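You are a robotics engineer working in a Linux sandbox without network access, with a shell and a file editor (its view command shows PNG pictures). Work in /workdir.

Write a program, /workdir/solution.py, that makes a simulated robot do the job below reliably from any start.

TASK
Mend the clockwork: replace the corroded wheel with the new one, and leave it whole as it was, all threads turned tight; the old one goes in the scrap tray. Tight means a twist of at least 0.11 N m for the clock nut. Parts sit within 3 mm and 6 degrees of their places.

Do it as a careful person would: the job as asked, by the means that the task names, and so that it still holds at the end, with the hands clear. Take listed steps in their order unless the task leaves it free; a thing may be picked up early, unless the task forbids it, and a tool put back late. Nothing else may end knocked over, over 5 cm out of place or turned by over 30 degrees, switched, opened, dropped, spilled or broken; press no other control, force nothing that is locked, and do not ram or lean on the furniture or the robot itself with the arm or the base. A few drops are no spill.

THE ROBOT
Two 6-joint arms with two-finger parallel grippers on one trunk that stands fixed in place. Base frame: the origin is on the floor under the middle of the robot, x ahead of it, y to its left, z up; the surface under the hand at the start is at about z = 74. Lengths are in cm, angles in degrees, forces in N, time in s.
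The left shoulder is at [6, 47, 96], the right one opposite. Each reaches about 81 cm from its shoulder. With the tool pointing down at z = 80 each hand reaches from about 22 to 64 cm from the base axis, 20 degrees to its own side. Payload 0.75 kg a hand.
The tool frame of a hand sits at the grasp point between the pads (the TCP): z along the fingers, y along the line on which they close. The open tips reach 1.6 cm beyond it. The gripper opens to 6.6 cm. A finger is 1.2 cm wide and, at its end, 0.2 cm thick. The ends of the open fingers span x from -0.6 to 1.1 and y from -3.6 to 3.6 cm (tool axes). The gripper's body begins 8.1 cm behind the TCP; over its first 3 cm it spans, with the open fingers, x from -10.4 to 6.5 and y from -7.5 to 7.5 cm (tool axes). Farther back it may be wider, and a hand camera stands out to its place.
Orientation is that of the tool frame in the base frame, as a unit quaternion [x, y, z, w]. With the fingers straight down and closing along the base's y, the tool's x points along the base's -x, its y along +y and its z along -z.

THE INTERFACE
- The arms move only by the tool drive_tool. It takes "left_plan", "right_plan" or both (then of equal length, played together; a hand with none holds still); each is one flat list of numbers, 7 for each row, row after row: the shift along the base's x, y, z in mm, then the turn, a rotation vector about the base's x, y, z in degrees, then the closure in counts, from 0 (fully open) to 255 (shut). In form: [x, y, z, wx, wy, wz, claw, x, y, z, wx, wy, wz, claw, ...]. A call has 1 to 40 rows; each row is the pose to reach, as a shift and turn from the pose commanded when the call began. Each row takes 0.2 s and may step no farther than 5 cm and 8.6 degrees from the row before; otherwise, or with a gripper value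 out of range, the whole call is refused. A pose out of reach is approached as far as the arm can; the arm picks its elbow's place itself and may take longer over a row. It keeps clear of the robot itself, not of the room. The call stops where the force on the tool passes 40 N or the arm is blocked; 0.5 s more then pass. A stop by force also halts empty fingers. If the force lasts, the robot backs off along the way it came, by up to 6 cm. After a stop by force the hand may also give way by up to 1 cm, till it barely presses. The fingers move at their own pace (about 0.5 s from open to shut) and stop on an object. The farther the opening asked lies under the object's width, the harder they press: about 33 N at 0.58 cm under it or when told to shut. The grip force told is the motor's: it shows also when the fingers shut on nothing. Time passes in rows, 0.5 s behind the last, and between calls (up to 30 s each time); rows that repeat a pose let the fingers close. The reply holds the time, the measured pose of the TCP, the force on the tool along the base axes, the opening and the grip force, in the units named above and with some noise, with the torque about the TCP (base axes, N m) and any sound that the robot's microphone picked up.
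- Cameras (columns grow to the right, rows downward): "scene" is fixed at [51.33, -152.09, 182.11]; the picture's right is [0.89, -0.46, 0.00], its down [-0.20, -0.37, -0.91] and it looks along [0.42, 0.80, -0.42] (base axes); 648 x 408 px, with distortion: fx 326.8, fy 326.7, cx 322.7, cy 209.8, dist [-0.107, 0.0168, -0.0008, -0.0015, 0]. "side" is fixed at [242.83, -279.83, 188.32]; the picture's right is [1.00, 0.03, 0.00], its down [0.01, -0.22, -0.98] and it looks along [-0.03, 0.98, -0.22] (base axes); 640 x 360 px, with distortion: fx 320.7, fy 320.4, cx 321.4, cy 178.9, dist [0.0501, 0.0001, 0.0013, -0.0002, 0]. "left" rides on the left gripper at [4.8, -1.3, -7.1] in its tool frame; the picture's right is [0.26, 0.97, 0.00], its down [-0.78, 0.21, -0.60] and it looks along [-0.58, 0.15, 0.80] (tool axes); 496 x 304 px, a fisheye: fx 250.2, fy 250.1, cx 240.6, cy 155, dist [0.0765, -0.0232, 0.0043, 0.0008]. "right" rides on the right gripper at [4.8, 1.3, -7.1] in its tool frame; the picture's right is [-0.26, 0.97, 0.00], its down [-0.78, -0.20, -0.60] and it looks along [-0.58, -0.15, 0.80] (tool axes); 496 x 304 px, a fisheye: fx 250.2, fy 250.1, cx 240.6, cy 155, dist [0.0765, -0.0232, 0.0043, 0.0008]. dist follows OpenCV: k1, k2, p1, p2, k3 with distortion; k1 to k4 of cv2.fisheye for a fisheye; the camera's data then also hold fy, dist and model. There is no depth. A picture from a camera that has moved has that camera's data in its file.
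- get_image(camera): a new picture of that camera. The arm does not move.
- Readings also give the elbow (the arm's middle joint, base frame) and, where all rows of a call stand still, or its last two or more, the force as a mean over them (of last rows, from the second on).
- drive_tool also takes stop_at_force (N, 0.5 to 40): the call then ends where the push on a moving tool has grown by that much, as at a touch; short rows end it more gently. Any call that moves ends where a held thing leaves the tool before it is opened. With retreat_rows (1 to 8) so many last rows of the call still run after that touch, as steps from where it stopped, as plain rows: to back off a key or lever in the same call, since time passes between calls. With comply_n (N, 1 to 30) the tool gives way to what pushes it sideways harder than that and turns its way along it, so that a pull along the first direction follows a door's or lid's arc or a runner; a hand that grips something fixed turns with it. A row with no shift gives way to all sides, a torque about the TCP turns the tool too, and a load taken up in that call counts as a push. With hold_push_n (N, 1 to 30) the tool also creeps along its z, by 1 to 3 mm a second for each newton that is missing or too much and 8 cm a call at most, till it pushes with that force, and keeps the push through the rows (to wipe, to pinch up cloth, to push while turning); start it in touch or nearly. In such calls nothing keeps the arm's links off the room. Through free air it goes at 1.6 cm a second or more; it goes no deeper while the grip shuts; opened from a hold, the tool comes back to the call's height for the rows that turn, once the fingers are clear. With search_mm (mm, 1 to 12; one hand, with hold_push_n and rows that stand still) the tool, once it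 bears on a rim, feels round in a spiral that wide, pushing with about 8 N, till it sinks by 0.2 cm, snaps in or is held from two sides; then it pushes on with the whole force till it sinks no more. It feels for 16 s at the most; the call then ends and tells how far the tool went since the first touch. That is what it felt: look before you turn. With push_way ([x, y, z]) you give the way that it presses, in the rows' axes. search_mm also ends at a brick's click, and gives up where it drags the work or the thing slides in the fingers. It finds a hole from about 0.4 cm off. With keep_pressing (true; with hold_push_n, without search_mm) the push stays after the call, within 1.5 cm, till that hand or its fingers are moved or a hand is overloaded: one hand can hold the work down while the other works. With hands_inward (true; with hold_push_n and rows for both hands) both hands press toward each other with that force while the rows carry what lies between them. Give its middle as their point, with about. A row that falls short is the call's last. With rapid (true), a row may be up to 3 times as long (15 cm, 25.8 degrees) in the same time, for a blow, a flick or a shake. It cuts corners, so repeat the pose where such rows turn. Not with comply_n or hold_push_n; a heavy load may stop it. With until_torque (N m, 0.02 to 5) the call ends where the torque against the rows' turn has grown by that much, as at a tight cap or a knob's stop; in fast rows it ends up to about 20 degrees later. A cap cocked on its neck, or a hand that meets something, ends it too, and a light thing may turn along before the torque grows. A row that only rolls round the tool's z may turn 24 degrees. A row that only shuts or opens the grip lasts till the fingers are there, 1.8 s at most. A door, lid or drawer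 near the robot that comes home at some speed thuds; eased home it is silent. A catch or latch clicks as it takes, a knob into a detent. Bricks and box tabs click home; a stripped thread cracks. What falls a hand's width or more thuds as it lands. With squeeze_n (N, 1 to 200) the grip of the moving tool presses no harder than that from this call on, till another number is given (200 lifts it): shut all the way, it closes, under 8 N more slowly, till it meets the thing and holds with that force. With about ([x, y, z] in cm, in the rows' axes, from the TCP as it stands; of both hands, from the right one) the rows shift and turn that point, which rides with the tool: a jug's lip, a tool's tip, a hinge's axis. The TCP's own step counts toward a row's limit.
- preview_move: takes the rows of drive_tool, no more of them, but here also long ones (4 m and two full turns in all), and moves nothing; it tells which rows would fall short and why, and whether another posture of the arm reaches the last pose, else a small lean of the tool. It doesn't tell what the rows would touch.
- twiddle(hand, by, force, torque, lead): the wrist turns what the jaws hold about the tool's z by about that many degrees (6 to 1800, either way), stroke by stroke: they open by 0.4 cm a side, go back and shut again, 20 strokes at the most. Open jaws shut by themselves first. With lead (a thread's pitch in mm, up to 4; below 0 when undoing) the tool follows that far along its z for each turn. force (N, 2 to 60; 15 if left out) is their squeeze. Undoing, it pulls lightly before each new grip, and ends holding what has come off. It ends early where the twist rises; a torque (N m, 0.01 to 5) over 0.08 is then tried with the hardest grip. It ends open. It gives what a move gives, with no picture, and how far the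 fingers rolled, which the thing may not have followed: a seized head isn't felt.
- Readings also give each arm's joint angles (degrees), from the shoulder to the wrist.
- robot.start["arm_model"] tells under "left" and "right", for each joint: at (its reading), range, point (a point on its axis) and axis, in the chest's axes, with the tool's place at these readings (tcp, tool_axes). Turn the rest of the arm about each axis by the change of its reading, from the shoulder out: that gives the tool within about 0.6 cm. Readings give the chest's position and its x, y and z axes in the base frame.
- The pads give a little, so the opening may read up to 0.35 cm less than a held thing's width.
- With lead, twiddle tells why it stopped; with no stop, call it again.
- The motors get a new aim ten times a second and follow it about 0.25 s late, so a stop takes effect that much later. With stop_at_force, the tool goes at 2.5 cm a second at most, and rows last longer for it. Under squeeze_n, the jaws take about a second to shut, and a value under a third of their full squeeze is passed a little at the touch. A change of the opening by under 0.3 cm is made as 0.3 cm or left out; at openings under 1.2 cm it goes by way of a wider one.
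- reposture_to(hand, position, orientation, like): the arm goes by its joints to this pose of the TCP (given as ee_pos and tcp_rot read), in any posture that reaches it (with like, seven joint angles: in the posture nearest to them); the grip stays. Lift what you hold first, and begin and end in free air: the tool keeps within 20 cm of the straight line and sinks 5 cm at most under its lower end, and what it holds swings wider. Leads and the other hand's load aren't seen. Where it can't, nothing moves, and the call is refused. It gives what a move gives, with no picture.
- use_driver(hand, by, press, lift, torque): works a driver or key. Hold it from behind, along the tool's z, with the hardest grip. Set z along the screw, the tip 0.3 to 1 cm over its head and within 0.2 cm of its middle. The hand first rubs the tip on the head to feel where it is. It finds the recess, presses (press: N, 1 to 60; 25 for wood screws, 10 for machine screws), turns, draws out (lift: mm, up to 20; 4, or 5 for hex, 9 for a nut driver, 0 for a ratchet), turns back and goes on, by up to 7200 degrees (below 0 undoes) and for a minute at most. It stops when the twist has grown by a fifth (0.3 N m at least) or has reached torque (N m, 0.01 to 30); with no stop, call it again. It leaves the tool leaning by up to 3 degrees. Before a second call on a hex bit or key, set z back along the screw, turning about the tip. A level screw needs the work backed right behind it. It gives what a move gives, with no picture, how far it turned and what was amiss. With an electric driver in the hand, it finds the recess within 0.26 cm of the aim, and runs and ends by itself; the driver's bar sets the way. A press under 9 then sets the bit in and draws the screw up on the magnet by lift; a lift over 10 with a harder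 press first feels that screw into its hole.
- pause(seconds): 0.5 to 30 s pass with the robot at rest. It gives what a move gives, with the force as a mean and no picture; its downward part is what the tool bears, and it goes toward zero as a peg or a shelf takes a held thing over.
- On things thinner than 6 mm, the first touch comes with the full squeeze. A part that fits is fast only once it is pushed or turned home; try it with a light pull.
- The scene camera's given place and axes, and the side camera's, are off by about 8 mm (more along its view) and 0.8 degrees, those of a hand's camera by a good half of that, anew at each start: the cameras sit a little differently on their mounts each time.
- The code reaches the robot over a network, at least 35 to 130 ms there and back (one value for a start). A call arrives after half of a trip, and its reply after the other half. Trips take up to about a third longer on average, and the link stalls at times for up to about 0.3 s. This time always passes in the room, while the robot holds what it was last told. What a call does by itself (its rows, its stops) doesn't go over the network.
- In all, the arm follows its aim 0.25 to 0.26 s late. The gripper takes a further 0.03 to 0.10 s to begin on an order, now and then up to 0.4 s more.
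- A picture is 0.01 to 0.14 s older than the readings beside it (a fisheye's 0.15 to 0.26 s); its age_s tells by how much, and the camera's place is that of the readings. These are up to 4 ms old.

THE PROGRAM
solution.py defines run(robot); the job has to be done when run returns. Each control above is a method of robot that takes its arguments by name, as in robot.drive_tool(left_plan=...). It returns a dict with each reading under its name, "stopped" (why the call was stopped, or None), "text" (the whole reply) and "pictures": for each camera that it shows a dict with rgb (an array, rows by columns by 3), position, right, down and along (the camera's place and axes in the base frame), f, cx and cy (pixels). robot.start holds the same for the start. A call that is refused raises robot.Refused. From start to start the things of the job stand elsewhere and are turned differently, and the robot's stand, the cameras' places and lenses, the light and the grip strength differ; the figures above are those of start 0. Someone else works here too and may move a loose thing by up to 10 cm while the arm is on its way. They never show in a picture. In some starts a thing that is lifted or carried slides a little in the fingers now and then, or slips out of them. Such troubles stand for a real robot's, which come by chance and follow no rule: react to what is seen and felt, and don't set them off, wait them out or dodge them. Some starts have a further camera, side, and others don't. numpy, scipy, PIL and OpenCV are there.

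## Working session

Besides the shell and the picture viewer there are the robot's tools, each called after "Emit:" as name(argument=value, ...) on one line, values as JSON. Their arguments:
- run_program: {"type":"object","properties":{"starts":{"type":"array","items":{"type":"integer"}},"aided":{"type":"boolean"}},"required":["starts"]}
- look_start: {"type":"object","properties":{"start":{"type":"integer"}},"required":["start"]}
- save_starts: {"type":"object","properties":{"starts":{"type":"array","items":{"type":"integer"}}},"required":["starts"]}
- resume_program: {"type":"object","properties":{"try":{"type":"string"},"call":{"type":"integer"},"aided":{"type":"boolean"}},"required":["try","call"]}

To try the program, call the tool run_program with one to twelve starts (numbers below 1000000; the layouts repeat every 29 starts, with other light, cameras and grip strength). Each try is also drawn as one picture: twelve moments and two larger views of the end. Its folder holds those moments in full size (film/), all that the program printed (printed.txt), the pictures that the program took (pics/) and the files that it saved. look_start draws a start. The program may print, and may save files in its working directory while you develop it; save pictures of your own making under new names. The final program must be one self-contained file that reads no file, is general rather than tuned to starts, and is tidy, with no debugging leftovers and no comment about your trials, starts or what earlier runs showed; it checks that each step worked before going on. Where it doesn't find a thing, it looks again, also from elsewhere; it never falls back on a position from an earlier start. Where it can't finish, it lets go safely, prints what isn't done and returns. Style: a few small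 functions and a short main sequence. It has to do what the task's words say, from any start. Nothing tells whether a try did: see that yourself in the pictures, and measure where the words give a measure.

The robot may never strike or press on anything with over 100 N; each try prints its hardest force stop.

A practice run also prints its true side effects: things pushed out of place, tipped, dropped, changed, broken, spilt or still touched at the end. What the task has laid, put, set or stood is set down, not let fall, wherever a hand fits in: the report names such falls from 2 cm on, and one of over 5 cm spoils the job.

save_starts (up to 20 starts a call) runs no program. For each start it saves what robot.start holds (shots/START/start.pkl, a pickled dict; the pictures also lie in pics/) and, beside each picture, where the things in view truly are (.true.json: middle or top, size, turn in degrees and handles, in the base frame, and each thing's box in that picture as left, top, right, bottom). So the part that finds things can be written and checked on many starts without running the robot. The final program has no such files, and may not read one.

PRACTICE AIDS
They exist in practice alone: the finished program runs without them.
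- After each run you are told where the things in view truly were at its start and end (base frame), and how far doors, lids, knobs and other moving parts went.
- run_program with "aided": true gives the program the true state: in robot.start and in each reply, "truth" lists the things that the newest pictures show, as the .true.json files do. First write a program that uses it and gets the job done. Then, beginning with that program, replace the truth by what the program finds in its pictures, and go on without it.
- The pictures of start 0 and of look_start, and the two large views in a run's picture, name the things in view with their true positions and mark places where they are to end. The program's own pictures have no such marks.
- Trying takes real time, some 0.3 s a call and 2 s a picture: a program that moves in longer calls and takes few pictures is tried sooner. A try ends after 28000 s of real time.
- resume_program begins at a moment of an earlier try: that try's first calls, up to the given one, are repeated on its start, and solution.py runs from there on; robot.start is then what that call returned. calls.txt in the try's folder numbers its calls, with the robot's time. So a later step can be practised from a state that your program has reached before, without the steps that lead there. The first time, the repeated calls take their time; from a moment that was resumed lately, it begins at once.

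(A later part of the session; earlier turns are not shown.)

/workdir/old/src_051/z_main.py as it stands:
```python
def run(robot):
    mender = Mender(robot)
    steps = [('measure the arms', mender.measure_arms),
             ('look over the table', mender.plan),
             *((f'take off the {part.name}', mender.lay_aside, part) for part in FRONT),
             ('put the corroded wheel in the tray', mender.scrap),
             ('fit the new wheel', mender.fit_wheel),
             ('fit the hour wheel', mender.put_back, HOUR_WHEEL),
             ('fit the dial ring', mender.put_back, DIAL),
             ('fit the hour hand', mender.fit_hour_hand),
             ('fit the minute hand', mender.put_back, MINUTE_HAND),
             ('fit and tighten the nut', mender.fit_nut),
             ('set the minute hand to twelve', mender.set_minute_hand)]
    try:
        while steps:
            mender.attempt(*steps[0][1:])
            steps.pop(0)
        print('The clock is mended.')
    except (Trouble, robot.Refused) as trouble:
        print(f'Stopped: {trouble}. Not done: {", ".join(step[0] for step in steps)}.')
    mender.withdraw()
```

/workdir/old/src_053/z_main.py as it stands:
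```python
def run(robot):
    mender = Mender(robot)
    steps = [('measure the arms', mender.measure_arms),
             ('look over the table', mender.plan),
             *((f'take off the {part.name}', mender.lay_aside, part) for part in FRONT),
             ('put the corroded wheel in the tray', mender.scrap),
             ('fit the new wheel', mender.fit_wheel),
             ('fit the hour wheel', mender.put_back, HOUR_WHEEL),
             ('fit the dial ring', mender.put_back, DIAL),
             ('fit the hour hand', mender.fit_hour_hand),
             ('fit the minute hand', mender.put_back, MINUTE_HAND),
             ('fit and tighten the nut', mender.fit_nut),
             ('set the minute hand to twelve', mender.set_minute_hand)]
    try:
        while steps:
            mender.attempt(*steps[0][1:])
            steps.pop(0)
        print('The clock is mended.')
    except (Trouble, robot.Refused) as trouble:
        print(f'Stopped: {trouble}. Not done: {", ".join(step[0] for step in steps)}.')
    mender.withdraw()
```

```bash
cd /workdir && cat src/e_table.py src/f_bench.py
```

```text
# ---------------------------------------------------------------- the table
# Places on the table are complex numbers here, x + iy.

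CELLS = np.arange(10, 85)[:, None] + 1j * np.arange(-75, 76)
TURNS = np.exp(1j * np.radians(np.arange(0, 360, 15)))
BODY = np.array([x + 1j * y for x in (-6.5, -2, 2, 6, 10.4) for y in (-7.5, 0, 7.5)])   # the gripper from above


def spot_of(pose):
    return pose[0, 3] + 1j * pose[1, 3]


def points_at(spots, z=TABLE):
    return np.stack(np.broadcast_arrays(np.real(spots), np.imag(spots), z), -1)


def cells_in(pose, x, y):
    return (abs(apply(inv(pose), points_at(CELLS))[..., :2]) < (x, y)).all(-1)


def wood_cells(view, clock):
    """The cells that show the colour of the table round the clock."""
    pixels = view.pixels(points_at(CELLS))
    red, green, blue = np.moveaxis(cv2.GaussianBlur(view.colours(pixels), (0, 0), 0.6), -1, 0)
    warmth, shown = (red - blue) / (red + blue + 20), view.shows(pixels)
    away = CELLS - spot_of(clock)
    sample = shown & (abs(abs(away) - 23) < 7) & (abs(away.real) < 13)
    if sample.sum() < 30:
        return np.zeros_like(shown)
    return shown & (warmth > np.median(warmth[sample]) - 0.065) & (green < 1.5 * np.median(green[sample]))


def distance_to(cells, spots):
    """How far places are from a set of cells (below zero inside it)."""
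    field = distance_transform_edt(~cells) - distance_transform_edt(cells)
    spots = spots - CELLS[0, 0]
    return map_coordinates(field, [spots.real, spots.imag], order=1, mode='nearest') - 0.5


class Table:
    """Where the table is bare, where the loose things lie, and the room kept for those that are to come."""

    def __init__(self):
        self.clock, self.places, self.kept = np.eye(4), {}, {}
        self.wood = np.zeros(CELLS.shape, bool)

    def standing(self):
        """The cells behind the clock that are neither bare nor the tray: things stand there."""
        tray = cells_in(self.places[TRAY], 8, 7) if TRAY in self.places else False
        return binary_opening(~(self.wood | tray) & (CELLS.real > self.clock[0, 3] + 12), np.ones((3, 5)))

    def apart(self, spots, but):
        """How far places are from the clock and from the loose things other than those named."""
        gaps = [distance_to(cells_in(self.clock, 11.5, 11.5), spots)]
        for part, pose in {**self.kept, **self.places}.items():
            if part not in but:
                gaps += [abs(spots - complex(*apply(pose, (x, 0, 0))[:2])) - part.radius
                         for x in np.linspace(0, part.blade, 3)]
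        return np.min(gaps, 0)

    def awkwardness(self, arm, part, spots, low=True):
        """For each place and turn of a part, how badly a hand gets at it; a low one has the clock in its way."""
        grasp = arm.grasp(part) @ DOWN
        tcp, ahead = spots[:, None] + TURNS * spot_of(grasp), TURNS * np.exp(1j * np.radians(heading(grasp)))
        tall = self.standing() | (abs(CELLS - spot_of(self.clock)) < low * (9 if part.tips < 0.5 else 2)) | (CELLS.real < 16)
        room = distance_to(tall, tcp[..., None] + ahead[:, None] * BODY).min(-1)
        outward = tcp - complex(*arm.shoulder[:2])
        roll = np.degrees(abs(np.angle(ahead / outward)))
        lean = arm.lean(points_at(tcp, TABLE + 3)) + arm.lean(points_at(spots, TABLE + 4))[:, None]
        cramped = np.maximum(0, 1.5 - room) + np.maximum(0, 25 - tcp.real) + np.maximum(0, 27 - abs(outward))
        return 10 * cramped + lean * (0.3 + lean / 20 + roll / 30) + roll / 60 + 100 * (roll > 140)

    def facing(self, arm, part, pose):
        """A round part's pose, turned the way in which a hand gets at it best."""
        best = self.awkwardness(arm, part, np.array([spot_of(pose)]))[0].argmin()
        return shift(*pose[:3, 3]) @ turn(z=np.degrees(np.angle(TURNS[best])))

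    def best_place(self, part, arms, turned=0, but=()):
        """The best bare place for a part that these arms get at, also with a grip turned by so much, and its cost."""
        spots = CELLS[self.wood & (CELLS.real < self.clock[0, 3] + 14)]
        body = spots[:, None, None] + TURNS[:, None] * np.linspace(0, part.blade, 3)
        gap = np.minimum(self.apart(body, [part, *but]), distance_to(self.standing(), body)) - part.radius
        gap = np.minimum(gap, distance_to(~self.wood, body) - min(part.radius, 4.5)).min(-1)
        spots, gap = spots[gap.max(1) > 0.5], gap[gap.max(1) > 0.5]
        if not len(spots):
            return None, np.inf
        cost = 6 * np.maximum(0, 2.8 - gap) + 0.1 * abs(spots - spot_of(self.clock))[:, None]
        cost += 0.3 * np.maximum(0, spots.real - self.clock[0, 3] - 3)[:, None]
        for arm in arms:
            awkward = self.awkwardness(arm, part, spots)
            cost += awkward.min(1, keepdims=True) if part.marks is None else np.maximum(awkward, np.roll(awkward, -turned // 15, 1))
        where, way = np.unravel_index(cost.argmin(), cost.shape)
        return flat(points_at(spots[where]), np.degrees(np.angle(TURNS[way]))), cost.min()

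    def free_place(self, part, arms, turned=0, but=()):
        place, cost = self.best_place(part, arms, turned, but)
        if cost > 150:
            raise Trouble(f'there is no room for the {part.name}')
        return place
# ---------------------------------------------------------------- finding things

# Places of the tool for measuring an arm against the clock: ahead, to the left and up from it, and turned by.
FAR_VIEWS = ((-10, 0, 26, 0), (-17, 0, 19, 0), (-12, 10, 22, -35), (-12, -10, 22, 35))
NEAR_VIEWS = ((-3, 0, 20, -70), (-3, 0, 20, 70), (-3, 0, 20, 0))
MIDDLE = shift(z=9)
LEVELS = (0, 1.5, 3, 5, 6.6, 7.8, 9.7, 11.5)  # the heights at which a fallen part is looked for
HAUNTS = np.array([(0, 0), (-14, 0), (0, 19), (0, -19), (-10, 32), (-10, -32), (10, 0)])    # and where, from the clock
LOOKOUTS = ((45, 33), (28, 14), (28, 35))   # where each hand looks over its half of the table


def unshaded(outline, eye, radius, z):
    """The part of an outline that a level disc about the z axis does not hide from the eye."""
    points = outline[:, :3]
    crossing = points + (eye - points) * (z - points[:, 2:]) / (eye[2] - points[:, 2:])
    return outline[norm(crossing[:, :2], axis=1) > radius]


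def levelled(clock):
    return flat(apply(clock @ MIDDLE, (0, 0, 0)), heading(clock))


def raised(pose, height=CARRY):
    return shift(z=max(0, height - pose[2, 3])) @ pose


class Bench:
    """The two arms and all that they have seen of the table."""

    def __init__(self, robot):
        self.arms = [Arm(robot, 'left'), Arm(robot, 'right')]
        self.clock, self.fitted = np.eye(4), {*FRONT, OLD_WHEEL}    # where the clock is, and the parts on it
        self.sightings, self.table, self.busy = [], Table(), None
        self.worker, self.helper = self.arms

    def headroom(self, points, margin, but):
        """How far points are over whatever stands within a margin of them, one part left out."""
        bodies = [(self.clock, POSTS)] + [(self.clock @ shift(*part.seat), part.solid) for part in self.fitted - {but}]
        bodies += [(pose, part.solid) for part, pose in self.table.places.items() if part not in {but, *self.fitted}]
        side = abs(apply(inv(self.clock), points)[:, :2]).max(1) - margin
        tops = TABLE + np.select([side < 9.6, side < 11.5], [6.5, 2.5])
        for pose, solid in bodies:
            for *top, radius in solid:
                x, y, z = apply(pose, top)
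                tops = np.maximum(tops, z * (norm(points[:, :2] - (x, y), axis=1) < radius + margin))
        return points[:, 2] - tops

    def lowest(self, arm, pose):
        """The least height at which the tool and its load clear the clock and whatever lies on the table."""
        load = [polar(radius, angle) + (x, y, 0) for x, y, _, radius in arm.load.solid for angle in range(0, 360, 30)]
        points = apply(pose, np.vstack([apply(arm.held, load), points_at(-BODY, -8.1)]))
        return pose[2, 3] - min(self.headroom(points, 2.2, arm.load).min() - 1.2, points[:, 2].min() - TABLE - 4.2)

    def low_way(self, arm, goal):
        """The corners of a way on which a load is carried no higher than need be."""
        (start, way), here = arm.course(goal), arm.pose()
        parts = np.linspace(0, 1, 40)
        poses = [frame(arm.kinematics(start + arm.offsets + part * way)[0][:3, :3], (here + part * (goal - here))[:3, 3])
                 for part in parts]
        heights = np.array([self.lowest(arm, pose) for pose in poses])
        heights = np.minimum(np.maximum.accumulate(heights), np.maximum.accumulate(heights[::-1])[::-1])
        corners = cv2.approxPolyDP(np.float32(list(enumerate(heights))), 0.5, False)[:, 0]
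        return [shift(z=height - poses[int(k)][2, 3]) @ poses[int(k)] for k, height in corners]

    def travel(self, arm, goal):
        """Go to a pose, over all that is in the way if it is far, with the other arm drawn back."""
        if self.busy not in (arm, None):
            self.rest(self.busy)
        self.busy, here, corners = arm, arm.pose(), []
        way = twist(here, goal)
        if norm(way[:2]) > 3 or norm(way[3:]) > 25:
            corners = self.low_way(arm, goal) if arm.load else [raised(here), raised(goal)]
        for pose in *corners, goal:
            if (pose is goal or norm(arm.error(pose) / (1, 1, 1, 5, 5, 5)) > 0.6) and not arm.move(pose):
                raise Trouble(f'the {arm.name} arm was stopped on its way')

    def overlook(self, arm, x, y):
        self.travel(arm, flat((x, y * arm.side)) @ shift(z=28) @ DOWN)
        if arm.claw and not arm.load:
            arm.grip(6.6)

    def rest(self, arm):
        self.overlook(arm, 28, 35)
        self.busy = None

    def clock_outline(self, view):
        if HOUR_WHEEL not in self.fitted:
            return PLATE
        if DIAL not in self.fitted:
            return np.vstack([PLATE, moved(HOUR_WHEEL.outline[:40], shift(*HOUR_WHEEL.seat))])
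        eye = apply(inv(self.clock), view.eye[:3, 3])
        plate = unshaded(unshaded(PLATE, eye, 8.3, 9.7), eye, 8.3, 8.8)
        return np.vstack([plate, moved(np.vstack([DIAL.outline, DIAL.marks]), shift(*DIAL.seat))])

    def find_clock(self, arm):
        """Look for the clock from above: by its dial, or by its plate while the dial is off."""
        face, marks = moved(DIAL.outline, shift(*DIAL.seat)), moved(DIAL.marks, shift(*DIAL.seat))
        for place in (36, 4), (30, -6), (40, 20), (28, 14):
            self.overlook(arm, *place)
            view = arm.look()
            around = flat(view.tool[:3, 3] + (8, 0, 0), heading(self.clock))
            if DIAL in self.fitted:
                clock, _ = search([view], face[::4], around, 22, 0.5)
                clock, _ = fit([(view, face)], clock, clock @ MIDDLE, (2, 2, 2, 3, 3, 0.01), (10, 8, 5, 3, 2))
                clock, score = search([view], np.vstack([PLATE[:120:3], marks]), clock, 0, 0.2, range(360))
            else:
                clock, score = search([view], PLATE[::3], around, 22, 0.5, range(-42, 43, 3))
            if score > 0.5:
                self.clock = self.table.clock = levelled(clock)
                return
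        raise Trouble('the clock was not found')

    def calibrate(self, arm, viewpoints):
        """Look at the clock from several places; fit its place and all joint offsets to what is seen."""
        for ahead, left, up, yaw in viewpoints:
            middle = self.clock[:3, 3]
            short = max(0, norm((middle - arm.shoulder)[:2]) - 58)
            lean = np.degrees(np.arctan2(short, up))
            place = flat(middle, arm.outward(middle)) @ shift(ahead - short, left, up)
            self.travel(arm, place @ turn(y=-lean) @ turn(z=yaw) @ DOWN)
            view = arm.look()
            outline = self.clock_outline(view)
            clock, _ = search([view], outline[::5], self.clock, 6, 0.4, (-6, -3, 0, 3, 6))
            clock, share = fit([(view, outline)], clock, clock @ MIDDLE, (2, 2, 2, 4, 4, 4), (10, 8, 5, 3, 2, 2))
            if share > 0.5:
                self.sightings.append((arm, arm.angles(), arm.reading(), inv(view.tool) @ clock @ MIDDLE))
                self.adjust()
        if sum(sighting[0] is arm for sighting in self.sightings) < 2:
            raise Trouble(f'the {arm.name} hand does not see the clock')

    def adjust(self):
        def misses(guess):
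            middle, offsets = flat(guess, guess[2]) @ MIDDLE, dict(zip(self.arms, guess[3:].reshape(2, 6)))
            errors = [twist(middle, arm.corrected(angles, reading, offsets[arm]) @ seen)
                      for arm, angles, reading, seen in self.sightings]
            return np.r_[np.ravel(np.divide(errors, (0.07, 0.07, 0.07, 0.25, 0.25, 0.2))), guess[3:] / 2]

        guess = np.r_[self.clock[:2, 3], heading(self.clock), self.arms[0].offsets, self.arms[1].offsets]
        guess = least_squares(misses, guess, loss='soft_l1').x
        self.clock = flat(guess, guess[2])
        self.arms[0].offsets, self.arms[1].offsets = guess[3:].reshape(2, 6)

    def measure_camera(self, arm):
        for least, y, yaw in (0.7, 20, 0), (0.68, 30, 70), (0.65, 30, -70), (0.6, 20, 140), (0.5, 20, 0):
            self.travel(arm, flat((33, y * arm.side), -yaw * arm.side) @ shift(z=28) @ DOWN)
            if arm.measure_mount(least):
                return
        raise Trouble(f'the {arm.name} camera does not show its fingers')

    def measure_arms(self):
        """Calibrate both arms on the clock and give the work to the one that reaches it better."""
        for arm in self.arms:
            self.rest(arm)
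        for arm in self.arms:
            self.measure_camera(arm)
            if not self.sightings:
                self.find_clock(arm)
            self.calibrate(arm, FAR_VIEWS)
        self.worker, self.helper = sorted(self.arms, key=lambda arm: norm(self.clock[:3, 3] - arm.shoulder))
        self.calibrate(self.worker, NEAR_VIEWS)
        self.table.clock = self.clock

    def see_clock(self, arm):
        """Measure the load and the clock from where the hand is; gives the view, if the clock is where it was."""
        view, before = arm.look(), levelled(self.clock)
        clock, share = fit([(view, self.clock_outline(view))], before, before @ MIDDLE, (0.5, 0.5, 0.1, 0.15, 0.15, 0.3))
        if share > 0.5:
            self.clock = clock
            return view

    def vacant(self, part):
        """A test for places: whether a part can lie there, or something else stands there already."""
        def test(points):
            on_post = part.radius > 2 and norm((points - apply(self.clock, part.seat))[:, :2], axis=1) < 1
            return (self.headroom(points, min(0.6 * part.radius, 1.5), part) > -0.7) | on_post

        return test if part.radius < 4 else None

    def sight(self, view, part, around, span, step):
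        """Search a view for a loose thing; gives how well it matches, and its pose."""
        yaws = range(0, 180, 15) if part is TRAY else (0,)
        pose, score = search([view], part.outline, around, span, step, yaws, self.vacant(part))
        if score < 0.7:
            return 0, around
        pose, share = settle([view], part, pose, pose, (1, 1, 0.1, 0.2, 0.2, 10), np.arange(0, 360, 0.75))
        return (score, pose) if share > 0.5 else (0, around)

    def circle(self, around, back, height):
        """Views of a place from three sides, from as near this height over it as there is room for."""
        arm, views = self.nearest(around), []
        for yaw in 90, 0, -90:
            pose = shift(*around) @ turn(z=arm.outward(around) + yaw) @ shift(x=-back, z=height) @ DOWN
            room = self.headroom(apply(pose, gripper_hull(6.6)), 2, None).min()
            self.travel(arm, shift(z=max(0, 3 - room)) @ pose)
            arm.grip(6.6)
            views.append(arm.look())
        return views

    def hunt(self, views, part, around, span):
        """The best match for a part near a place, at any height, level, tilted or toppled: score, shape and pose."""
        finds, wide, vacant = [(0.0, part, flat(around))], part.radius > 2, self.vacant(part)
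        for shape in part, *TOPPLED.get(part, ()):
            seen, yaws = ([view.gilded() for view in views], range(0, 180, 22)) if shape.lean[0] else (views, (0,))
            leans = [np.eye(4)] + [turn(*polar(28, way)) for way in range(0, 360, 45) if wide]
            guesses = [search(seen, shape.outline[::len(shape.outline) // 60 + 1], flat(around) @ shift(z=z) @ lean, span,
                              np.clip(part.radius / 4, 0.3, 0.9), yaws, vacant) for z in LEVELS for lean in leans]
            for guess, _ in sorted(guesses, key=lambda found: -found[1])[:8 if wide else 4]:
                pose, share = settle(seen, shape, guess, guess, (1, 1, 1, 10, 10, 10), range(360),
                                     (12, 8, 6) * wide + (4, 3, 2, 2), 0.18 if wide else 0.3)
                outline = shape.outline if wide or shape.marks is None else np.vstack([shape.outline, shape.marks])
                finds.append((share * search(seen, outline, pose, 0, 0.15, allowed=vacant)[1], shape, pose))
        return max(finds, key=lambda found: found[0])

    def survey(self, parts):
        """Look over the whole table for where it is bare and where these things lie."""
        scores = dict.fromkeys(parts, 0.78)
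        for arm in self.worker, self.helper:
            for place in LOOKOUTS:
                self.overlook(arm, *place)
                view = arm.look()
                self.table.wood |= wood_cells(view, self.clock)
                for part in parts:
                    step = np.clip(part.radius / 6, 0.25, 1)
                    score, pose = self.sight(view, part, flat(view.tool[:3, 3] + (14, 0, 0)), 26, step)
                    if score > scores[part]:
                        scores[part], self.table.places[part] = score, pose
        for part in parts:
            if scores[part] == 0.78:
                raise Trouble(f'the {part.name} was not found')

    def nearest(self, position):
        return min(self.arms, key=lambda arm: norm(position - arm.shoulder))

    def look_for(self, part, last):
        """Look for a part round where it was last, then round the clock; gives the shape in which it lies there."""
        for around in [last, *self.clock[:2, 3] + HAUNTS]:
            score, _, pose = self.hunt(self.circle((*around, TABLE), 7, CARRY - TABLE), part, around, 14)
            if score < 0.18:
                continue
            around = pose[:3, 3]
            score, shape, pose = self.hunt(self.circle(around, 0, 5 + part.radius), part, around, 2)
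            if score > (0.18 if part is DIAL else 0.35):
                level = pose[2, 3] < TABLE + 0.9 and tilt(pose) * part.radius < 15
                self.table.places[shape] = flat(pose[:3, 3], heading(pose)) if level else pose
                return shape

    def see_tray(self):
        tray = self.table.places[TRAY]
        arm = self.nearest(tray[:3, 3])
        self.travel(arm, flat(tray[:2, 3], arm.outward(tray[:2, 3])) @ shift(x=-8, z=24) @ DOWN)
        arm.grip(6.6)
        score, self.table.places[TRAY] = self.sight(arm.look(), TRAY, tray, 12, 0.75)
        if not score:
            self.survey([TRAY])
```

```bash
cd /workdir && cat src/g_work.py src/z_main.py
```

```text
# ---------------------------------------------------------------- the work

THREAD = 2250.0     # how far the nut turns from its first thread to tight

Hold = namedtuple('Hold', 'cost tool turned usual hits')


def lies_flat(pose):
    return pose[2, 3] < TABLE + 0.9 and tilt(pose) < 3


class Mender(Bench):
    """Takes parts off the clock and puts them on."""

    loose = 0.0                 # how far the nut is from tight, in degrees
    finished = frozenset()      # the parts of the front that are back in their places

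    def seat(self, arm, part):
        """A part's pose on the clock; a round one is turned the way in which the hand gets at it."""
        seat = self.clock @ shift(*part.seat)
        if part.marks is not None:
            return seat
        ahead = arm.outward(seat[:3, 3]) - heading(seat)
        if any(part.seat[:2]):      # beside the arbor: face it, or face away from it
            ahead = min(bearing(part.seat), bearing(part.seat) - 180, key=lambda way: abs(wrap(way - ahead)))
        return seat @ turn(z=ahead)

    def pitch(self, arm, part):
        """How far the tool leans against a round part, so that this is level on the clock."""
        return arm.pitch(part, self.seat(arm, part)) if part.marks is None else 0

    def hover(self, arm, part, height):
        """Hold the tool over a part's seat, its foot at this height, and look; gives the tool's pose at the seat."""
        for _ in range(3):
            grasp = arm.grasp(part, self.pitch(arm, part))
            self.travel(arm, shift(z=height - part.seat[2]) @ self.seat(arm, part) @ grasp)
            if self.see_clock(arm):
                return self.seat(arm, part) @ grasp
            self.find_clock(arm)
        raise Trouble('the clock does not show from close by')

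    def handhold(self, arm, part, pitch):
        """The best way for an arm to take a loose part: with the grip for mounting it, if there is room for that."""
        place, hull, holds = self.table.places[part], gripper_hull(part.width + 1.6), []
        costs = self.table.awkwardness(arm, part, np.array([spot_of(place)]), low=False)[0]
        for turned in range(0, 360, 180 if part.lean[0] else 15):
            pose = place @ turn(z=turned)
            for extra in 0, 15, -15, 30, -30:
                tool = pose @ arm.grasp(part, arm.pitch(part, pose, pitch) + extra)
                usual = not extra and not (turned and part.marks is not None) or part.lean[0]
                hits = sum((self.headroom(apply(tool, hull), margin, part) < -0.4).sum() for margin in (0, 0.3, 0.6))
                cost = costs[round(heading(pose) / 15)] + 3 * hits ** 0.7 + 8 * (not usual) + 90 * arm.strained(tool)
                holds.append(Hold(cost + tilt(tool @ DOWN) / 8 + abs(extra) / 12, tool, turned, usual, hits))
        return min(holds, key=lambda hold: hold.cost)

    def locate(self, arm, part, pitch=0):
        """Hover over a loose part and measure where it lies; gives the way to take it."""
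        for _ in range(4):
            place, hold = self.table.places[part], self.handhold(arm, part, pitch)
            self.travel(arm, hold.tool @ shift(z=-4))
            score, pose = self.sight(arm.look(), part, place, 3, np.clip(part.radius / 12, 0.12, 0.25))
            self.table.places[part], tool = pose, pose @ inv(place) @ hold.tool
            if not score and lies_flat(place) and not part.upright:
                raise Lost(part, place)
            if norm(twist(hold.tool, tool)[:2]) < 1.5:
                return hold._replace(tool=tool)
        raise Trouble(f'the {part.name} does not show from close by')

    def pick(self, arm, part, pitch=0):
        """Take a loose part with the grip for mounting it; one that lies badly for that is laid anew first."""
        for _ in range(6):
            taker = min(self.arms, key=lambda other: self.handhold(other, part, pitch).cost + 60 * (other is not arm))
            hold, place = self.locate(taker, part, pitch), self.table.places[part]
            taker.grip(part.width + 1.6)
            taker.servo(hold.tool @ shift(z=-1), near=0.2)
            if part.height <= 1 and lies_flat(place):    # feel for the table, to hold a low part by its whole height
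                taker.slide(shift(z=-1) @ hold.tool, force=4.5)
                taker.ease()
            else:
                taker.reach(hold.tool @ shift(z=0.4 * (part is DIAL)))
            if not taker.grab(part, place, hold.turned):
                raise Lost(part, place)
            taker.move(shift(z=4.5) @ hold.tool)
            if taker is arm and hold.usual and lies_flat(place):
                arm.look()
                return
            self.put(taker, self.table.free_place(part, {taker, arm}, hold.turned))
        raise Trouble(f'the {part.name} could not be taken')

    def put(self, arm, place):
        """Set the part in the fingers down; elsewhere on the table if something has come into its way."""
        part = arm.load
        for _ in range(4):
            place = place if part.marks is not None else self.table.facing(arm, part, place)
            goal = arm.reachable(place @ inv(arm.held), arm.held[:3, 3])
            self.travel(arm, shift(z=4.5) @ goal)
            arm.move(shift(z=1.8) @ goal)
            if arm.slide(shift(z=-0.7) @ goal, arm.held[:3, 3], 7 if part is DIAL else 4.5, guided=9) < 1.6:
                arm.let_go()
                self.table.places[part] = place
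                return
            arm.move(shift(z=4.5) @ goal)
            self.table.wood &= abs(CELLS - spot_of(place)) > min(part.radius + part.blade, 4) + 2
            place = self.table.free_place(part, [arm])
        raise Trouble(f'the {part.name} could not be set down')

    def make_room(self):
        """Keep a place for each part that comes off; the new wheel gives way if the dial fits nowhere else."""
        table, arms = self.table, [self.worker]
        self.survey([TRAY, NEW_WHEEL])
        crowded = table.best_place(DIAL, arms)[1] > 25
        table.kept[DIAL] = table.free_place(DIAL, arms, but=[NEW_WHEEL] if crowded else [])
        if crowded:
            place = table.free_place(NEW_WHEEL, arms)
            self.put(self.carry(NEW_WHEEL, place), place)
        for part in OLD_WHEEL, MINUTE_HAND, HOUR_HAND, NUT:
            table.kept[part] = table.free_place(part, self.arms if part is OLD_WHEEL else arms)

    def stroke(self, angle, **options):
        """Grip the nut anew and turn it; tells whether its twist stopped that.

        A long stroke turns about the wrist's own axis, a short one holds the nut with the middle of the pads.
        """
        arm, centre = self.worker, PADS * (abs(angle) < 100)
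        arm.load = None
        arm.grip(NUT.width + 1.4)
        arm.roll(-angle / 2 - arm.angles()[5])
        nut = self.clock @ shift(*NUT.seat) @ shift(z=np.interp(self.loose, (0, THREAD), (-0.5, 0)))
        nut = nut @ turn(z=heading(arm.pose() @ DOWN) - heading(nut))
        arm.servo(nut @ shift(x=centre - PADS) @ arm.grasp(NUT), 0.12, 0.2, (centre, 0, 1))
        if not arm.grab(NUT, nut):
            raise Lost(NUT, nut)
        start = arm.angles()[5]
        arm.roll(angle / 2 - start, -0.5 * angle / THREAD, centre, **options)
        self.loose -= arm.angles()[5] - start
        return 'torque' in (arm.reply['stopped'] or '')

    def unscrew(self):
        """Undo the nut till a light pull brings it off."""
        arm = self.worker
        if self.loose > THREAD - 100 and self.lift_off(arm, NUT, 9):
            return True
        top = self.hover(arm, NUT, 13)
        for _ in range(14):
            self.stroke(-90 if self.loose < 80 else -2 * ROLL)
            here = arm.pose()
            if self.loose > THREAD - 100 or here[2, 3] > top[2, 3] + 0.5:
                if arm.slide(shift(z=2) @ here, force=9, guided=9) < 0.1:
                    return True
                arm.slide(here, guided=9)
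        arm.let_go()
        return False

    def take_hold(self, arm, part):
        """Shut the fingers on a part at its seat; tells whether it is there."""
        goal = shift(z=-0.5 * (part is DIAL)) @ self.hover(arm, part, 13)
        arm.grip(part.width + 1.5)
        arm.servo(shift(z=1) @ goal, near=0.15)
        arm.reach(goal)
        return arm.grab(part, self.seat(arm, part))

    def lift_off(self, arm, part, force):
        """Take hold of a part on the clock and draw it off; tells whether it came."""
        if self.take_hold(arm, part):
            if part is DIAL:        # held at one side it sags, which would jam it on its pins
                arm.move(arm.pose() @ shift(z=1) @ turn(x=-4 * arm.side) @ shift(z=-1))
            start = arm.pose()
            if arm.slide(shift(z=part.entry + 0.8) @ start, force=force, guided=9) < 0.1:
                return True
            arm.slide(start, guided=9)
        arm.let_go()
        return False

    def take_off(self, arm, part):
        forces = [11] * 8 if part is DIAL else (10, 20, 30)
        if not (self.unscrew() if part is NUT else any(self.lift_off(arm, part, force) for force in forces)):
            raise Trouble(f'the {part.name} does not come off')
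        self.fitted.remove(part)

    def fetch(self, arm, part, pitch=0):
        if part in self.fitted:
            self.take_off(arm, part)
        elif arm.load is not part:
            self.pick(arm, part, pitch)

    def strip(self):
        """Take off all that lies over the small wheel and lay it on the table, the hour wheel inside the dial."""
        places = self.table.places
        for part in FRONT:
            if part in self.fitted or part in places and not lies_flat(places[part]):
                self.fetch(self.worker, part)
                self.put(self.worker, places[DIAL] if part is HOUR_WHEEL else self.table.free_place(part, [self.worker]))
                self.locate(self.worker, part)

    def aim(self, arm, rise, near):
        """Hold the load over its seat by so much; gives the tool's pose at the seat and the load's foot."""
        part, foot = arm.load, arm.held[:3, 3]
        goal = self.seat(arm, part) @ inv(arm.held)
        if norm(arm.error(shift(z=rise) @ goal)[:3]) > 1.5:
            self.travel(arm, shift(z=rise) @ goal)
        arm.servo(shift(z=rise) @ goal, near, 0.25, foot, 0.3 if part is DIAL else 1.5)
        return goal, foot

    def mount(self, arm):
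        """Put the part in the fingers on its post."""
        part = arm.load
        for _ in range(8):
            self.aim(arm, 15 - part.seat[2], 0.3)
            if not self.see_clock(arm):
                self.find_clock(arm)
                continue
            self.aim(arm, part.entry + 0.8, 0.15)
            self.see_clock(arm)
            goal, foot = self.aim(arm, part.entry + 0.5, 0.07)
            for _ in range(2):
                if arm.slide(shift(z=-0.3) @ goal, foot, 7 if part is DIAL else 4.5, part.entry + 0.3) < 0.75 or part is DIAL:
                    break
                arm.feel()
            self.see_clock(arm)
            rim = np.multiply(PINS, (1, 1, 0)) * (part is DIAL)
            if apply(inv(self.seat(arm, part)) @ arm.pose() @ arm.held, rim)[:, 2].max() < 0.45:
                arm.let_go()
                self.fitted.add(part)
                self.table.places.pop(part, None)
                return
            arm.slide(shift(z=part.entry + 0.8) @ goal, foot, 11, 9)
        raise Trouble(f'the {part.name} does not go on')

    def porter(self, wheel, place):
        """The arm that best reaches both a wheel's post and a place, and the pitch it needs for that."""
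        pitches = {arm: max(arm.pitch(wheel, pose) for pose in (self.seat(arm, wheel), self.table.facing(arm, wheel, place)))
                   for arm in (self.worker, self.helper)}
        return min(pitches.items(), key=lambda item: item[1])

    def carry(self, wheel, place):
        """Pick up a wheel that is bound for a place, with the arm that best reaches both; gives that arm."""
        pitches = {arm: max(arm.pitch(wheel, self.table.facing(arm, wheel, pose)) for pose in (self.table.places[wheel], place))
                   for arm in (self.worker, self.helper)}
        arm, pitch = min(pitches.items(), key=lambda item: item[1])
        self.pick(arm, wheel, pitch)
        return arm

    def scrap(self):
        """Take the corroded wheel to the tray, from hand to hand by way of the table if need be."""
        places = self.table.places
        for count in range(5):
            self.see_tray()
            if OLD_WHEEL in self.fitted:
                arm, pitch = self.porter(OLD_WHEEL, places[TRAY])
                arm, place = (arm, None) if pitch <= 10 else (self.worker, self.table.free_place(OLD_WHEEL, self.arms))
                self.take_off(arm, OLD_WHEEL)
            elif count and (abs((inv(places[TRAY]) @ places[OLD_WHEEL])[:2, 3]) < (3.4, 2.4)).all():
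                return
            else:
                arm, place = self.carry(OLD_WHEEL, places[TRAY]), None
            self.put(arm, places[TRAY] @ shift(z=0.4) if place is None else place)
            self.locate(arm, OLD_WHEEL)
        raise Trouble('the corroded wheel is not in the tray')

    def fit_wheel(self):
        """Bring the new wheel to its post, from hand to hand by way of the table if need be."""
        for relays in range(3):
            arm, pitch = self.porter(NEW_WHEEL, self.table.places.get(NEW_WHEEL, self.clock))
            if pitch <= 10 or relays == 2 or NEW_WHEEL in self.fitted:
                break
            place = self.table.free_place(NEW_WHEEL, self.arms)
            self.put(self.carry(NEW_WHEEL, place), place)
        self.fetch(arm, NEW_WHEEL, pitch)
        self.mount(arm)

    def put_back(self, part):
        self.fetch(self.worker, part, self.pitch(self.worker, part))
        self.mount(self.worker)

    def press_home(self):
        """Press the hour hand onto its pipe with the fingertips, unless it has snapped on already."""
        arm = self.worker
        for _ in range(3):
            if arm.snapped:
                return
            self.hover(arm, HOUR_HAND, 14)
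            top = self.seat(arm, HOUR_HAND) @ shift(z=HOUR_HAND.height + TIPS) @ DOWN
            arm.grip(1.35)
            arm.servo(shift(z=0.8) @ top, near=0.06)
            left = [arm.slide(shift(z=-1) @ top, force=force, guided=1.4) for force in (10, 17, 24, 30) if not arm.snapped]
            arm.move(shift(z=4) @ top)
            if arm.snapped or abs(left[-1] - 1) < 0.25:
                return
        raise Trouble('the hour hand is not pressed home')

    def tighten(self):
        """Run the nut down and turn it tight; tells whether it went all the way down first."""
        for _ in range(12):
            if self.stroke(2 * ROLL, until_torque=0.07) or self.loose < 150:
                for torque in (0.13, 0.13, 0.12, 0.11) if self.loose < 800 else (0.13,):
                    if self.stroke(95, until_torque=torque):
                        return self.loose < 800
        return False

    def fit_nut(self):
        """Set the nut on and turn it tight; one that binds early or never takes is undone and set on again."""
        for _ in range(4):
            if NUT not in self.fitted:
                self.loose = THREAD
                self.put_back(NUT)
            tight = self.tighten()
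            self.worker.let_go()
            if tight:
                return
            self.loose = THREAD
            self.take_off(self.worker, NUT)
        raise Trouble('the nut does not turn tight')

    def hand_angle(self, part):
        """How far a clock hand points past twelve."""
        arm, marks = self.worker, part.marks[part.marks[:, 0] > 4.6 * (part is MINUTE_HAND)]
        arm.grip(6.6)
        for ahead, yaw in (0, 0), (3, -20), (3, 20), (0, 0):
            self.travel(arm, self.clock @ shift(ahead, 0, 17.5) @ turn(z=yaw) @ DOWN)
            view = self.see_clock(arm)
            if not view:
                self.find_clock(arm)
                continue
            pose, score = search([view], marks, self.seat(arm, part), 0, 0.13, np.arange(-30, 30, 0.5))
            pose, share = fit([(view, marks)], pose, pose, (0.01, 0.02, 0.02, 0.1, 0.5, 5), (3, 2, 2))
            if min(score, share) > 0.5:
                return wrap(heading(pose) - heading(self.clock))
        raise Trouble(f'the {part.name} does not show on the dial')

    def straighten(self, part, radius, width):
        """Bring a loose clock hand to twelve by closing the fingers round its blade; tells whether it is there."""
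        arm = self.worker
        for near in 2.5, 2.5, 3, 4, 5:
            angle = self.hand_angle(part)
            if abs(angle) < near:
                return True
            goal = self.seat(arm, part) @ shift(x=radius, z=TIPS - 0.4) @ DOWN
            arm.grip(width + 2 + radius * abs(angle) / 28)
            self.travel(arm, shift(z=4) @ goal)
            arm.move(shift(z=1) @ goal)
            arm.slide(goal)
            self.see_clock(arm)
            arm.servo(self.seat(arm, part) @ shift(x=radius, z=TIPS - 0.4) @ DOWN, near=0.07, level=0.2)
            arm.grip(width)
            arm.grip(3)
            arm.move(shift(z=4) @ goal)
        return False

    def fit_hour_hand(self):
        """Press the hour hand home at twelve; that fixes its turn, so one that is askew comes off again."""
        for near in 3.5, 3.5, 4, 5:
            self.put_back(HOUR_HAND)
            if not self.worker.snapped:
                self.straighten(HOUR_HAND, 4.2, 1.2)
            self.press_home()
            if abs(self.hand_angle(HOUR_HAND)) < near:
                return
        raise Trouble('the hour hand does not point to twelve')

    def rebuild(self):
        """Put the front back, from the lowest part up that is not in its place."""
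        steps = {HOUR_HAND: self.fit_hour_hand, NUT: self.fit_nut}
        self.finished &= self.fitted
        for part in reversed(FRONT):
            if part not in self.finished:
                steps[part]() if part in steps else self.put_back(part)
                self.finished |= {part}

    def set_minute_hand(self):
        """Bring the minute hand, which the nut drags along, back to twelve."""
        if not self.straighten(MINUTE_HAND, 6.6, 0.7):
            raise Trouble('the minute hand does not point to twelve')

    def tip_back(self, shape):
        """Take a toppled part and let it tip toward its foot on a bare place; gives that place."""
        arm, part = self.nearest(self.table.places[shape][:3, 3]), shape.upright
        self.pick(arm, shape, -30 if shape.lean[1] else 0)
        place, middle = self.table.free_place(part, [arm]), apply(arm.held, (0, 0, shape.height / 2))
        leaning = turn(*np.multiply(shape.lean, (np.sign(arm.held[1, 1]), 1))) @ DOWN @ shift(*-middle)
        goals = [place @ shift(z=1.6) @ turn(z=yaw) @ leaning for yaw in range(0, 360, 15)]
        goal = min(goals, key=lambda tool: abs(arm.course(tool)[1]).sum() / 100 + 9 * arm.strained(tool)
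                   - min(0, self.headroom(apply(tool, gripper_hull(3)), 2, shape).min()))
        self.travel(arm, shift(z=3) @ goal)
        arm.slide(goal, middle)
        arm.let_go()
        del self.table.places[shape]
        return place

    def recover(self, part, last):
        """Find a lost part, on its post or elsewhere, and see that it stands on its foot where a hand gets at it."""
        arm = self.worker
        if part in TOPPLED and abs(spot_of(last) - spot_of(self.clock)) < 3:
            seated = self.take_hold(arm, part)
            arm.let_go()
            if seated:
                return self.fitted.add(part)
        for _ in range(8):
            shape = self.look_for(part, last[:2, 3])
            last = self.table.places.get(shape, last)
            if part in TOPPLED and HOUR_WHEEL in self.fitted and (not shape or self.handhold(arm, shape, 0).hits > 4):
                self.strip()
                self.table.places.pop(shape, None)
            elif not shape:
                raise Trouble(f'the {part.name} was not found')
            elif shape.upright:
                last = self.tip_back(shape)
            else:
                offset = twist(self.seat(arm, part), last)
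                if norm(offset[:3]) < 0.6 and (part is not DIAL or norm(offset[3:]) < 4):
                    self.fitted.add(part)
                return
        raise Trouble(f'the {part.name} does not stay on its foot')

    def attempt(self, step):
        """Do a step; if a part gets lost in it, recover that and take the step up again."""
        lost = {}
        for _ in range(15):
            try:
                for part in reversed([*lost]):
                    self.recover(part, lost[part])
                    del lost[part]
                return step(self)
            except Lost as loss:
                self.busy.let_go()
                self.fitted.discard(loss.part)
                self.table.places.pop(loss.part, None)
                lost[loss.part.upright or loss.part] = loss.pose
        raise Trouble('the parts keep getting lost')

    def withdraw(self):
        """Set down whatever is still in the fingers and draw both hands back."""
        for arm in self.arms:
            with suppress(Trouble, arm.robot.Refused):
                if arm.load:
                    self.put(arm, self.table.free_place(arm.load, [arm]))
            with suppress(Trouble, arm.robot.Refused):
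                if arm is self.busy:
                    arm.let_go()
                    self.rest(arm)
STEPS = {'measure the arms': Mender.measure_arms,
         'make room on the table': Mender.make_room,
         'take off the nut, the hands, the dial and the hour wheel': Mender.strip,
         'put the corroded wheel in the tray': Mender.scrap,
         'fit the new wheel': Mender.fit_wheel,
         'put the front back and tighten the nut': Mender.rebuild,
         'set the minute hand to twelve': Mender.set_minute_hand}


def run(robot):
    mender, left = Mender(robot), list(STEPS)
    try:
        for name, step in STEPS.items():
            mender.attempt(step)
            left.remove(name)
        print('The clock is mended.')
    except (Trouble, robot.Refused) as trouble:
        print(f'Stopped: {trouble}. Not done: {"; ".join(left)}.')
    mender.withdraw()
```

```bash
cd /workdir && cat dev.py; echo ------; cat full.py; echo ------; cat x4.py; echo -----; cat build.sh ed.py lg.sh
```

```text
"""development harness: records pictures, fits, states"""
import re,sys,pickle,glob,time,copy,numpy as np,cv2
import job
from job import *
np.set_printoptions(suppress=True,linewidth=200,precision=2)
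class Proxy:
    def __init__(s,robot): s.r=robot; s.start=robot.start; s.n=0; s.truth={}; s.Refused=robot.Refused; s.clock=robot.start['clock']; s.calls=0; s.trace=None; s.told={}; s.last=robot.start; s.note(robot.start)
    def note(s,rep):
        for t in rep.get('truth') or []:
            if 'centre' in t: s.truth[t['name']]=t
    def __getattr__(s,k):
        f=getattr(s.r,k)
        def g(**kw):
            rep=f(**kw); s.calls+=1; s.clock=rep.get('clock',s.clock)
            pickle.dump((s.calls,k,kw,caller(1),{a:b for a,b in rep.items() if a not in ('pictures','truth','arm_model')},B[0] and [x.slack.copy() for x in B[0].arms]),open('trace.pkl','ab'))
            if k=='get_image': s.truth={}; s.note(rep)
            else:
                s.last=rep
                if s.trace is not None: s.trace.append(rep)
                x=[l for l in rep['text'].split('\n') if not l.startswith(('left_','right_','chest','head','clock','truth')) and 'joints allow' not in l and 'stops so far' not in l]
                if x: print('   >>',k,' | '.join(x)[:500])
            return rep
        return g
P=[None]; B=[None]; Arm.snapped=False; Arm.signs=np.ones(6)
def caller(n=2):
    f=sys._getframe(n); out=[]
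    while f and len(out)<3:
        if f.f_code.co_filename.endswith('job.py'): out.append(f.f_code.co_name)
        f=f.f_back
    return '<'.join(out)
def tru(name):
    t=P[0].truth.get(name)
    return t and f"{t['centre']} yaw {t.get('yaw',0)+90:.0f} tilt {t.get('tilt')} z {t.get('foot_top_z')}"
def install():
    look,fit0,search0,servo0,pic0=Arm.look,job.fit,job.search,Arm.servo,Arm.picture
    def picture(a):
        p=pic0(a); n=P[0].n; P[0].n+=1; p['n']=n
        ok,png=cv2.imencode('.png',p['rgb'])
        d=dict(pic={k:v for k,v in p.items() if k!='rgb'},png=png,cam=a.name,tag=caller(),tool=a.pose(),mount=a.mount,width=a.read('gripper_width'),truth=P[0].truth,angles=a.angles(),reading=a.reading(),t=P[0].clock,
               clock=B[0].clock,dial=getattr(B[0],'dial',None),load=a.load and a.load.name,held=getattr(a,'held',None))
        pickle.dump(d,open(f'snap_{n:03d}.pkl','wb'))
        old=P[0].told
        for k,t in P[0].truth.items():
            x=tru(k)
            if old.get(k)!=x and (k in PARTS or 'clock' in k): print(f'      truth {k} {x}'); old[k]=x
        return p
    def fit(sights,pose,about,*a,**k):
        T,sh=fit0(sights,pose,about,*a,**k); c=inv(pose)@about; n=sights[0][0].lens.get('n')
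        print(f'  [{n}] fit {caller()} share {sh:.2f} at',T[:3,3],f'yaw {heading(T):.1f} tilt {np.degrees(np.arccos(min(1,abs(T[2,2])))):.1f} moved',twist(pose@c,T@c))
        pickle.dump((caller(),n,sights[0][1],pose,T,sights[0][0].hidden.astype(bool).tobytes() and np.packbits(sights[0][0].hidden)),open('fits.pkl','ab'))
        return T,sh
    def search(view,outline,pose,*a,**k):
        T,sc=search0(view,outline,pose,*a,**k)
        print(f"  [{view[0].lens.get('n')}] search {caller()} score {sc:.2f} at",T[:3,3],f'yaw {heading(T):.0f}'); return T,sc
    def servo(a,goal,*r,**k):
        n=P[0].calls; ok=servo0(a,goal,*r,**k); pt=shift(*k.get('point',r[2] if len(r)>2 else (0,0,0)))
        print(f'    servo {caller()} {P[0].calls-n} calls ok {ok} err',twist(a.pose()@pt,goal@pt)); return ok
    slide0,grip0,roll0=Arm.slide,Arm.grip,Arm.roll
    def slide(a,goal,*r,**k):
        n=P[0].calls; P[0].trace=tr=[]; left=slide0(a,goal,*r,**k); P[0].trace=None; pt=shift(*k.get('point',r[0] if r else (0,0,0)))
        print(f'    slide {caller()} {P[0].calls-n} calls left {left:.2f} err',twist(a.pose()@pt,goal@pt),'z/F',' '.join(f"{x[a.name+'_ee_pos'][2]-tr[0][a.name+'_ee_pos'][2]:.2f}/{x[a.name+'_ft_force'][2]:.0f}" for x in tr)); return left
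    def grip(a,w,*r,**k):
        o=grip0(a,w,*r,**k)
        if w==0: print(f'    grip {caller()} {o} {a.read("grip_force")} N at',a.pose()[:3,3],'F',a.read('ft_force'))
        return o
    def roll(a,angle,*r,**k):
        o=roll0(a,angle,*r,**k); print(f'    roll {angle:.0f} -> q6 {a.angles()[5]} at',a.pose()[:3,3],'F',a.read('ft_force'),'T',a.read('wrist_torque'),a.read('gripper_width')); return o
    see0=Bench.see_clock
    def see_clock(b,a):
        v=see0(b,a)
        if a.load: print('  GAP',a.load.name,twist(np.eye(4),inv(b.seat(a,a.load))@a.pose()@a.held),'HELD',twist(DOWN,inv(a.held)))
        return v
    Bench.see_clock=see_clock
    hunt0,hh0=Bench.hunt,Mender.locate
    def hunt(b,part,*a):
        with contextlib.redirect_stdout(None): ok=hunt0(b,part,*a)
        p=b.table.places[part]; print(f'  [{P[0].n-3}] HUNT',part.name,ok,p[:3,3],f'yaw {heading(p):.0f} tilt {tilt(p):.0f} truth',tru(part.name)); return ok
    def hh(b,a,part,*r):
        h=hh0(b,a,part,*r); print('  HOLD',a.name,part.name,f'cost {h.cost:.1f} turned {h.turned} usual {h.usual} tilt {tilt(h.tool@DOWN):.0f}'); return h
    Bench.hunt,Mender.locate=hunt,hh
    Arm.picture,job.fit,job.search,Arm.servo,Arm.slide,Arm.grip,Arm.roll=picture,fit,search,servo,slide,grip,roll
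def save(b,name):
    a=b.arms[0]; 
    for x in b.arms: x.robot=None
    reps=[x.reply for x in b.arms]
    for x in b.arms: x.reply={k:v for k,v in x.reply.items() if k!='pictures'}
    key=f"{P[0].last['clock']}_{P[0].last['left_ee_pos']}_{P[0].last['right_ee_pos']}".replace(' ','')
    pickle.dump((name,key,b),open(f'state_{name}.pkl','wb'))
    for x in b.arms: x.robot=P[0]
    print(f'=== STATE {name} t={P[0].last["clock"]} calls {P[0].calls}')
def begin(robot):
    install(); P[0]=p=Proxy(robot)
    if 'arm_model' in robot.start and robot.start['clock']==0:
        B[0]=Mender(p); return B[0],None
    s=robot.start; key=f"{s['clock']}_{s['left_ee_pos']}_{s['right_ee_pos']}".replace(' ','')
    for f in sorted(glob.glob('/workdir/runs/*/state_*.pkl'))[::-1]:
        try: name,k,b=pickle.load(open(f,'rb'))
        except Exception: continue
        nums=lambda t:np.array(re.findall(r'-?[0-9.]+',t),float)
        if abs(nums(k)-nums(key)).max()<0.9:
            print('resumed',f)
            for x in b.arms: x.robot=p; x.reply=s
            B[0]=b; return b,name
    raise RuntimeError('no state '+key)
def load(f):
    d=pickle.load(open(f,'rb')); d['pic']['rgb']=cv2.imdecode(d['png'],1); return d
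def view_of(d):
    v=View(d['pic'],d['tool'],d['mount'])
    for sg in (1,-1): v.hide(apply(v.tool,finger_hull(d['width'],sg)))
    return v
PARTS={p.name:p for p in vars(job).values() if isinstance(p,Part)}
def part_named(n): return PARTS[n]
Part.__reduce__=lambda s:(part_named,(s.name,))

import contextlib,traceback
def staged(robot,stages,until=None):
    """runs the named stages from the resumed one on, logging to log.txt"""
    t0=time.time()
    with open('log.txt','w',buffering=1) as f, contextlib.redirect_stdout(f):
        b,name=begin(robot); names=[n for n,_ in stages]; done=name; err=''
        try:
            for n,fn in stages[names.index(name)+1 if name else 0:]:
                fn(b); save(b,n); done=n
                if n==until: break
        except Exception as e:
            traceback.print_exc(file=f); err=repr(e)
            try:
                a=b.busy or b.worker; a.picture(); a.load=None; a.move(a.reachable(raised(a.pose()))); a.picture()
            except Exception: pass
    print('done',done,err,'calls',P[0].calls,'pics',P[0].n,'real',round(time.time()-t0))
------
import sys; sys.path.insert(0,'/workdir')
from dev import *
nm=lambda p:p.name.replace(' ','_')
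S=[('arms',lambda b:b.measure_arms()),('plan',lambda b:b.plan())]
S+=[('off_'+nm(p),lambda b,p=p:b.attempt(b.lay_aside,p)) for p in FRONT]
S+=[('scrap',lambda b:b.attempt(b.scrap)),('wheel',lambda b:b.attempt(b.fit_wheel))]
S+=[('on_'+nm(p),lambda b,p=p:b.attempt(b.put_back,p)) for p in (HOUR_WHEEL,DIAL)]
S+=[('set_hour',lambda b:b.attempt(b.fit_hour_hand))]
S+=[('on_'+nm(p),lambda b,p=p:b.attempt(b.put_back,p)) for p in (MINUTE_HAND,)]
S+=[('tight',lambda b:b.attempt(b.fit_nut)),('set_minute',lambda b:b.set_minute_hand()),('rest',lambda b:b.withdraw())]
def run(robot): staged(robot,S)
------
import sys; sys.path.insert(0,'/workdir')
from dev import *
import full
# whole job, but each part is let fall once over the clock
travel0=Bench.travel; done=set(); R=[]
def travel(b,arm,goal):
    if not R and arm.load: R.append(np.random.default_rng(int(b.clock[0,3]*1000))); R.append({p:R[0].integers(2) for p in FRONT}|{OLD_WHEEL:0,NEW_WHEEL:1})
    part=arm.load; c=b.clock[:2,3]
    if part and part not in done:
        a,z=(norm((p@arm.held)[:2,3]-c) for p in (arm.pose(),goal))
        if (a<6 and z>14,a>14 and z<6)[R[1][part]]:
            done.add(part); far=R[0].uniform(max(min(a,z),3.5*(part.radius<2)),15 if part is DIAL else 12.5)
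            for pose in b.low_way(arm,goal):
                here=arm.pose(); d,d0=(norm((p@arm.held)[:2,3]-c) for p in (pose,here))
                if (d-far)*(d0-far)<0:
                    t=twist(here,pose)*(far-d0)/(d-d0); arm.move(frame((turn(*t[3:])@here)[:3,:3],here[:3,3]+t[:3])); break
                arm.move(pose)
            fell=arm.pose()@arm.held; arm.load=None; arm.grip(part.width+0.4,5); print('DROP',part.name,apply(inv(b.clock),fell[:3,3]))
            b.fell=(part,fell); save(b,'drop_'+part.name.replace(' ','_'))
            raise Lost(part,fell)
    return travel0(b,arm,goal)
Bench.travel=travel
def run(robot): staged(robot,full.S)
-----
#!/bin/sh
cd /workdir; python3 - <<'P'
import glob
open('job.py','w').write('\n\n'.join(open(f).read() for f in sorted(glob.glob('src/*.py'))))
P
import re
def path(f):
    if '/' not in f and f[1]=='_': f='/workdir/src/'+f
    return f if f.endswith('.py') else f+'.py'
def sub(f,a,b):
    f=path(f); s=open(f).read(); assert a in s,(f,a); open(f,'w').write(s.replace(a,b,1))
def redef(f,name,new):
    """replace a method or function"""
    f=path(f); s=open(f).read()
    m=re.search(r'^( *)def '+name+r'\(.*?(?=^\1(?:def |class |@)|^\S|\Z)',s,re.S|re.M); assert m,name
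    tail=re.search(r'\n*$',m.group(0)).group(0)
    open(f,'w').write(s[:m.start()]+(new.strip('\n')+tail if new else '')+s[m.end():])
#!/bin/sh
# lg.sh RUN [from-state] [to-state]
f=$(ls -d runs/$(printf %03d $(expr ${1%%_*} + 0))_start${1#*_} 2>/dev/null || ls -d runs/$(printf %03d $(expr $1 + 0))_* | head -1)
if [ -n "$2" ]; then sed -n "/STATE $2/,/STATE ${3:-zzzz}/p" $f/log.txt; else cat $f/log.txt; fi | sed -E 's/<[a-z_<]*//; s/ +/ /g; s/\[ /[/g; s/ ok None//; s/ \]/]/g' | cut -c1-${W:-200} | grep -v "^ File\|\^\^"
```

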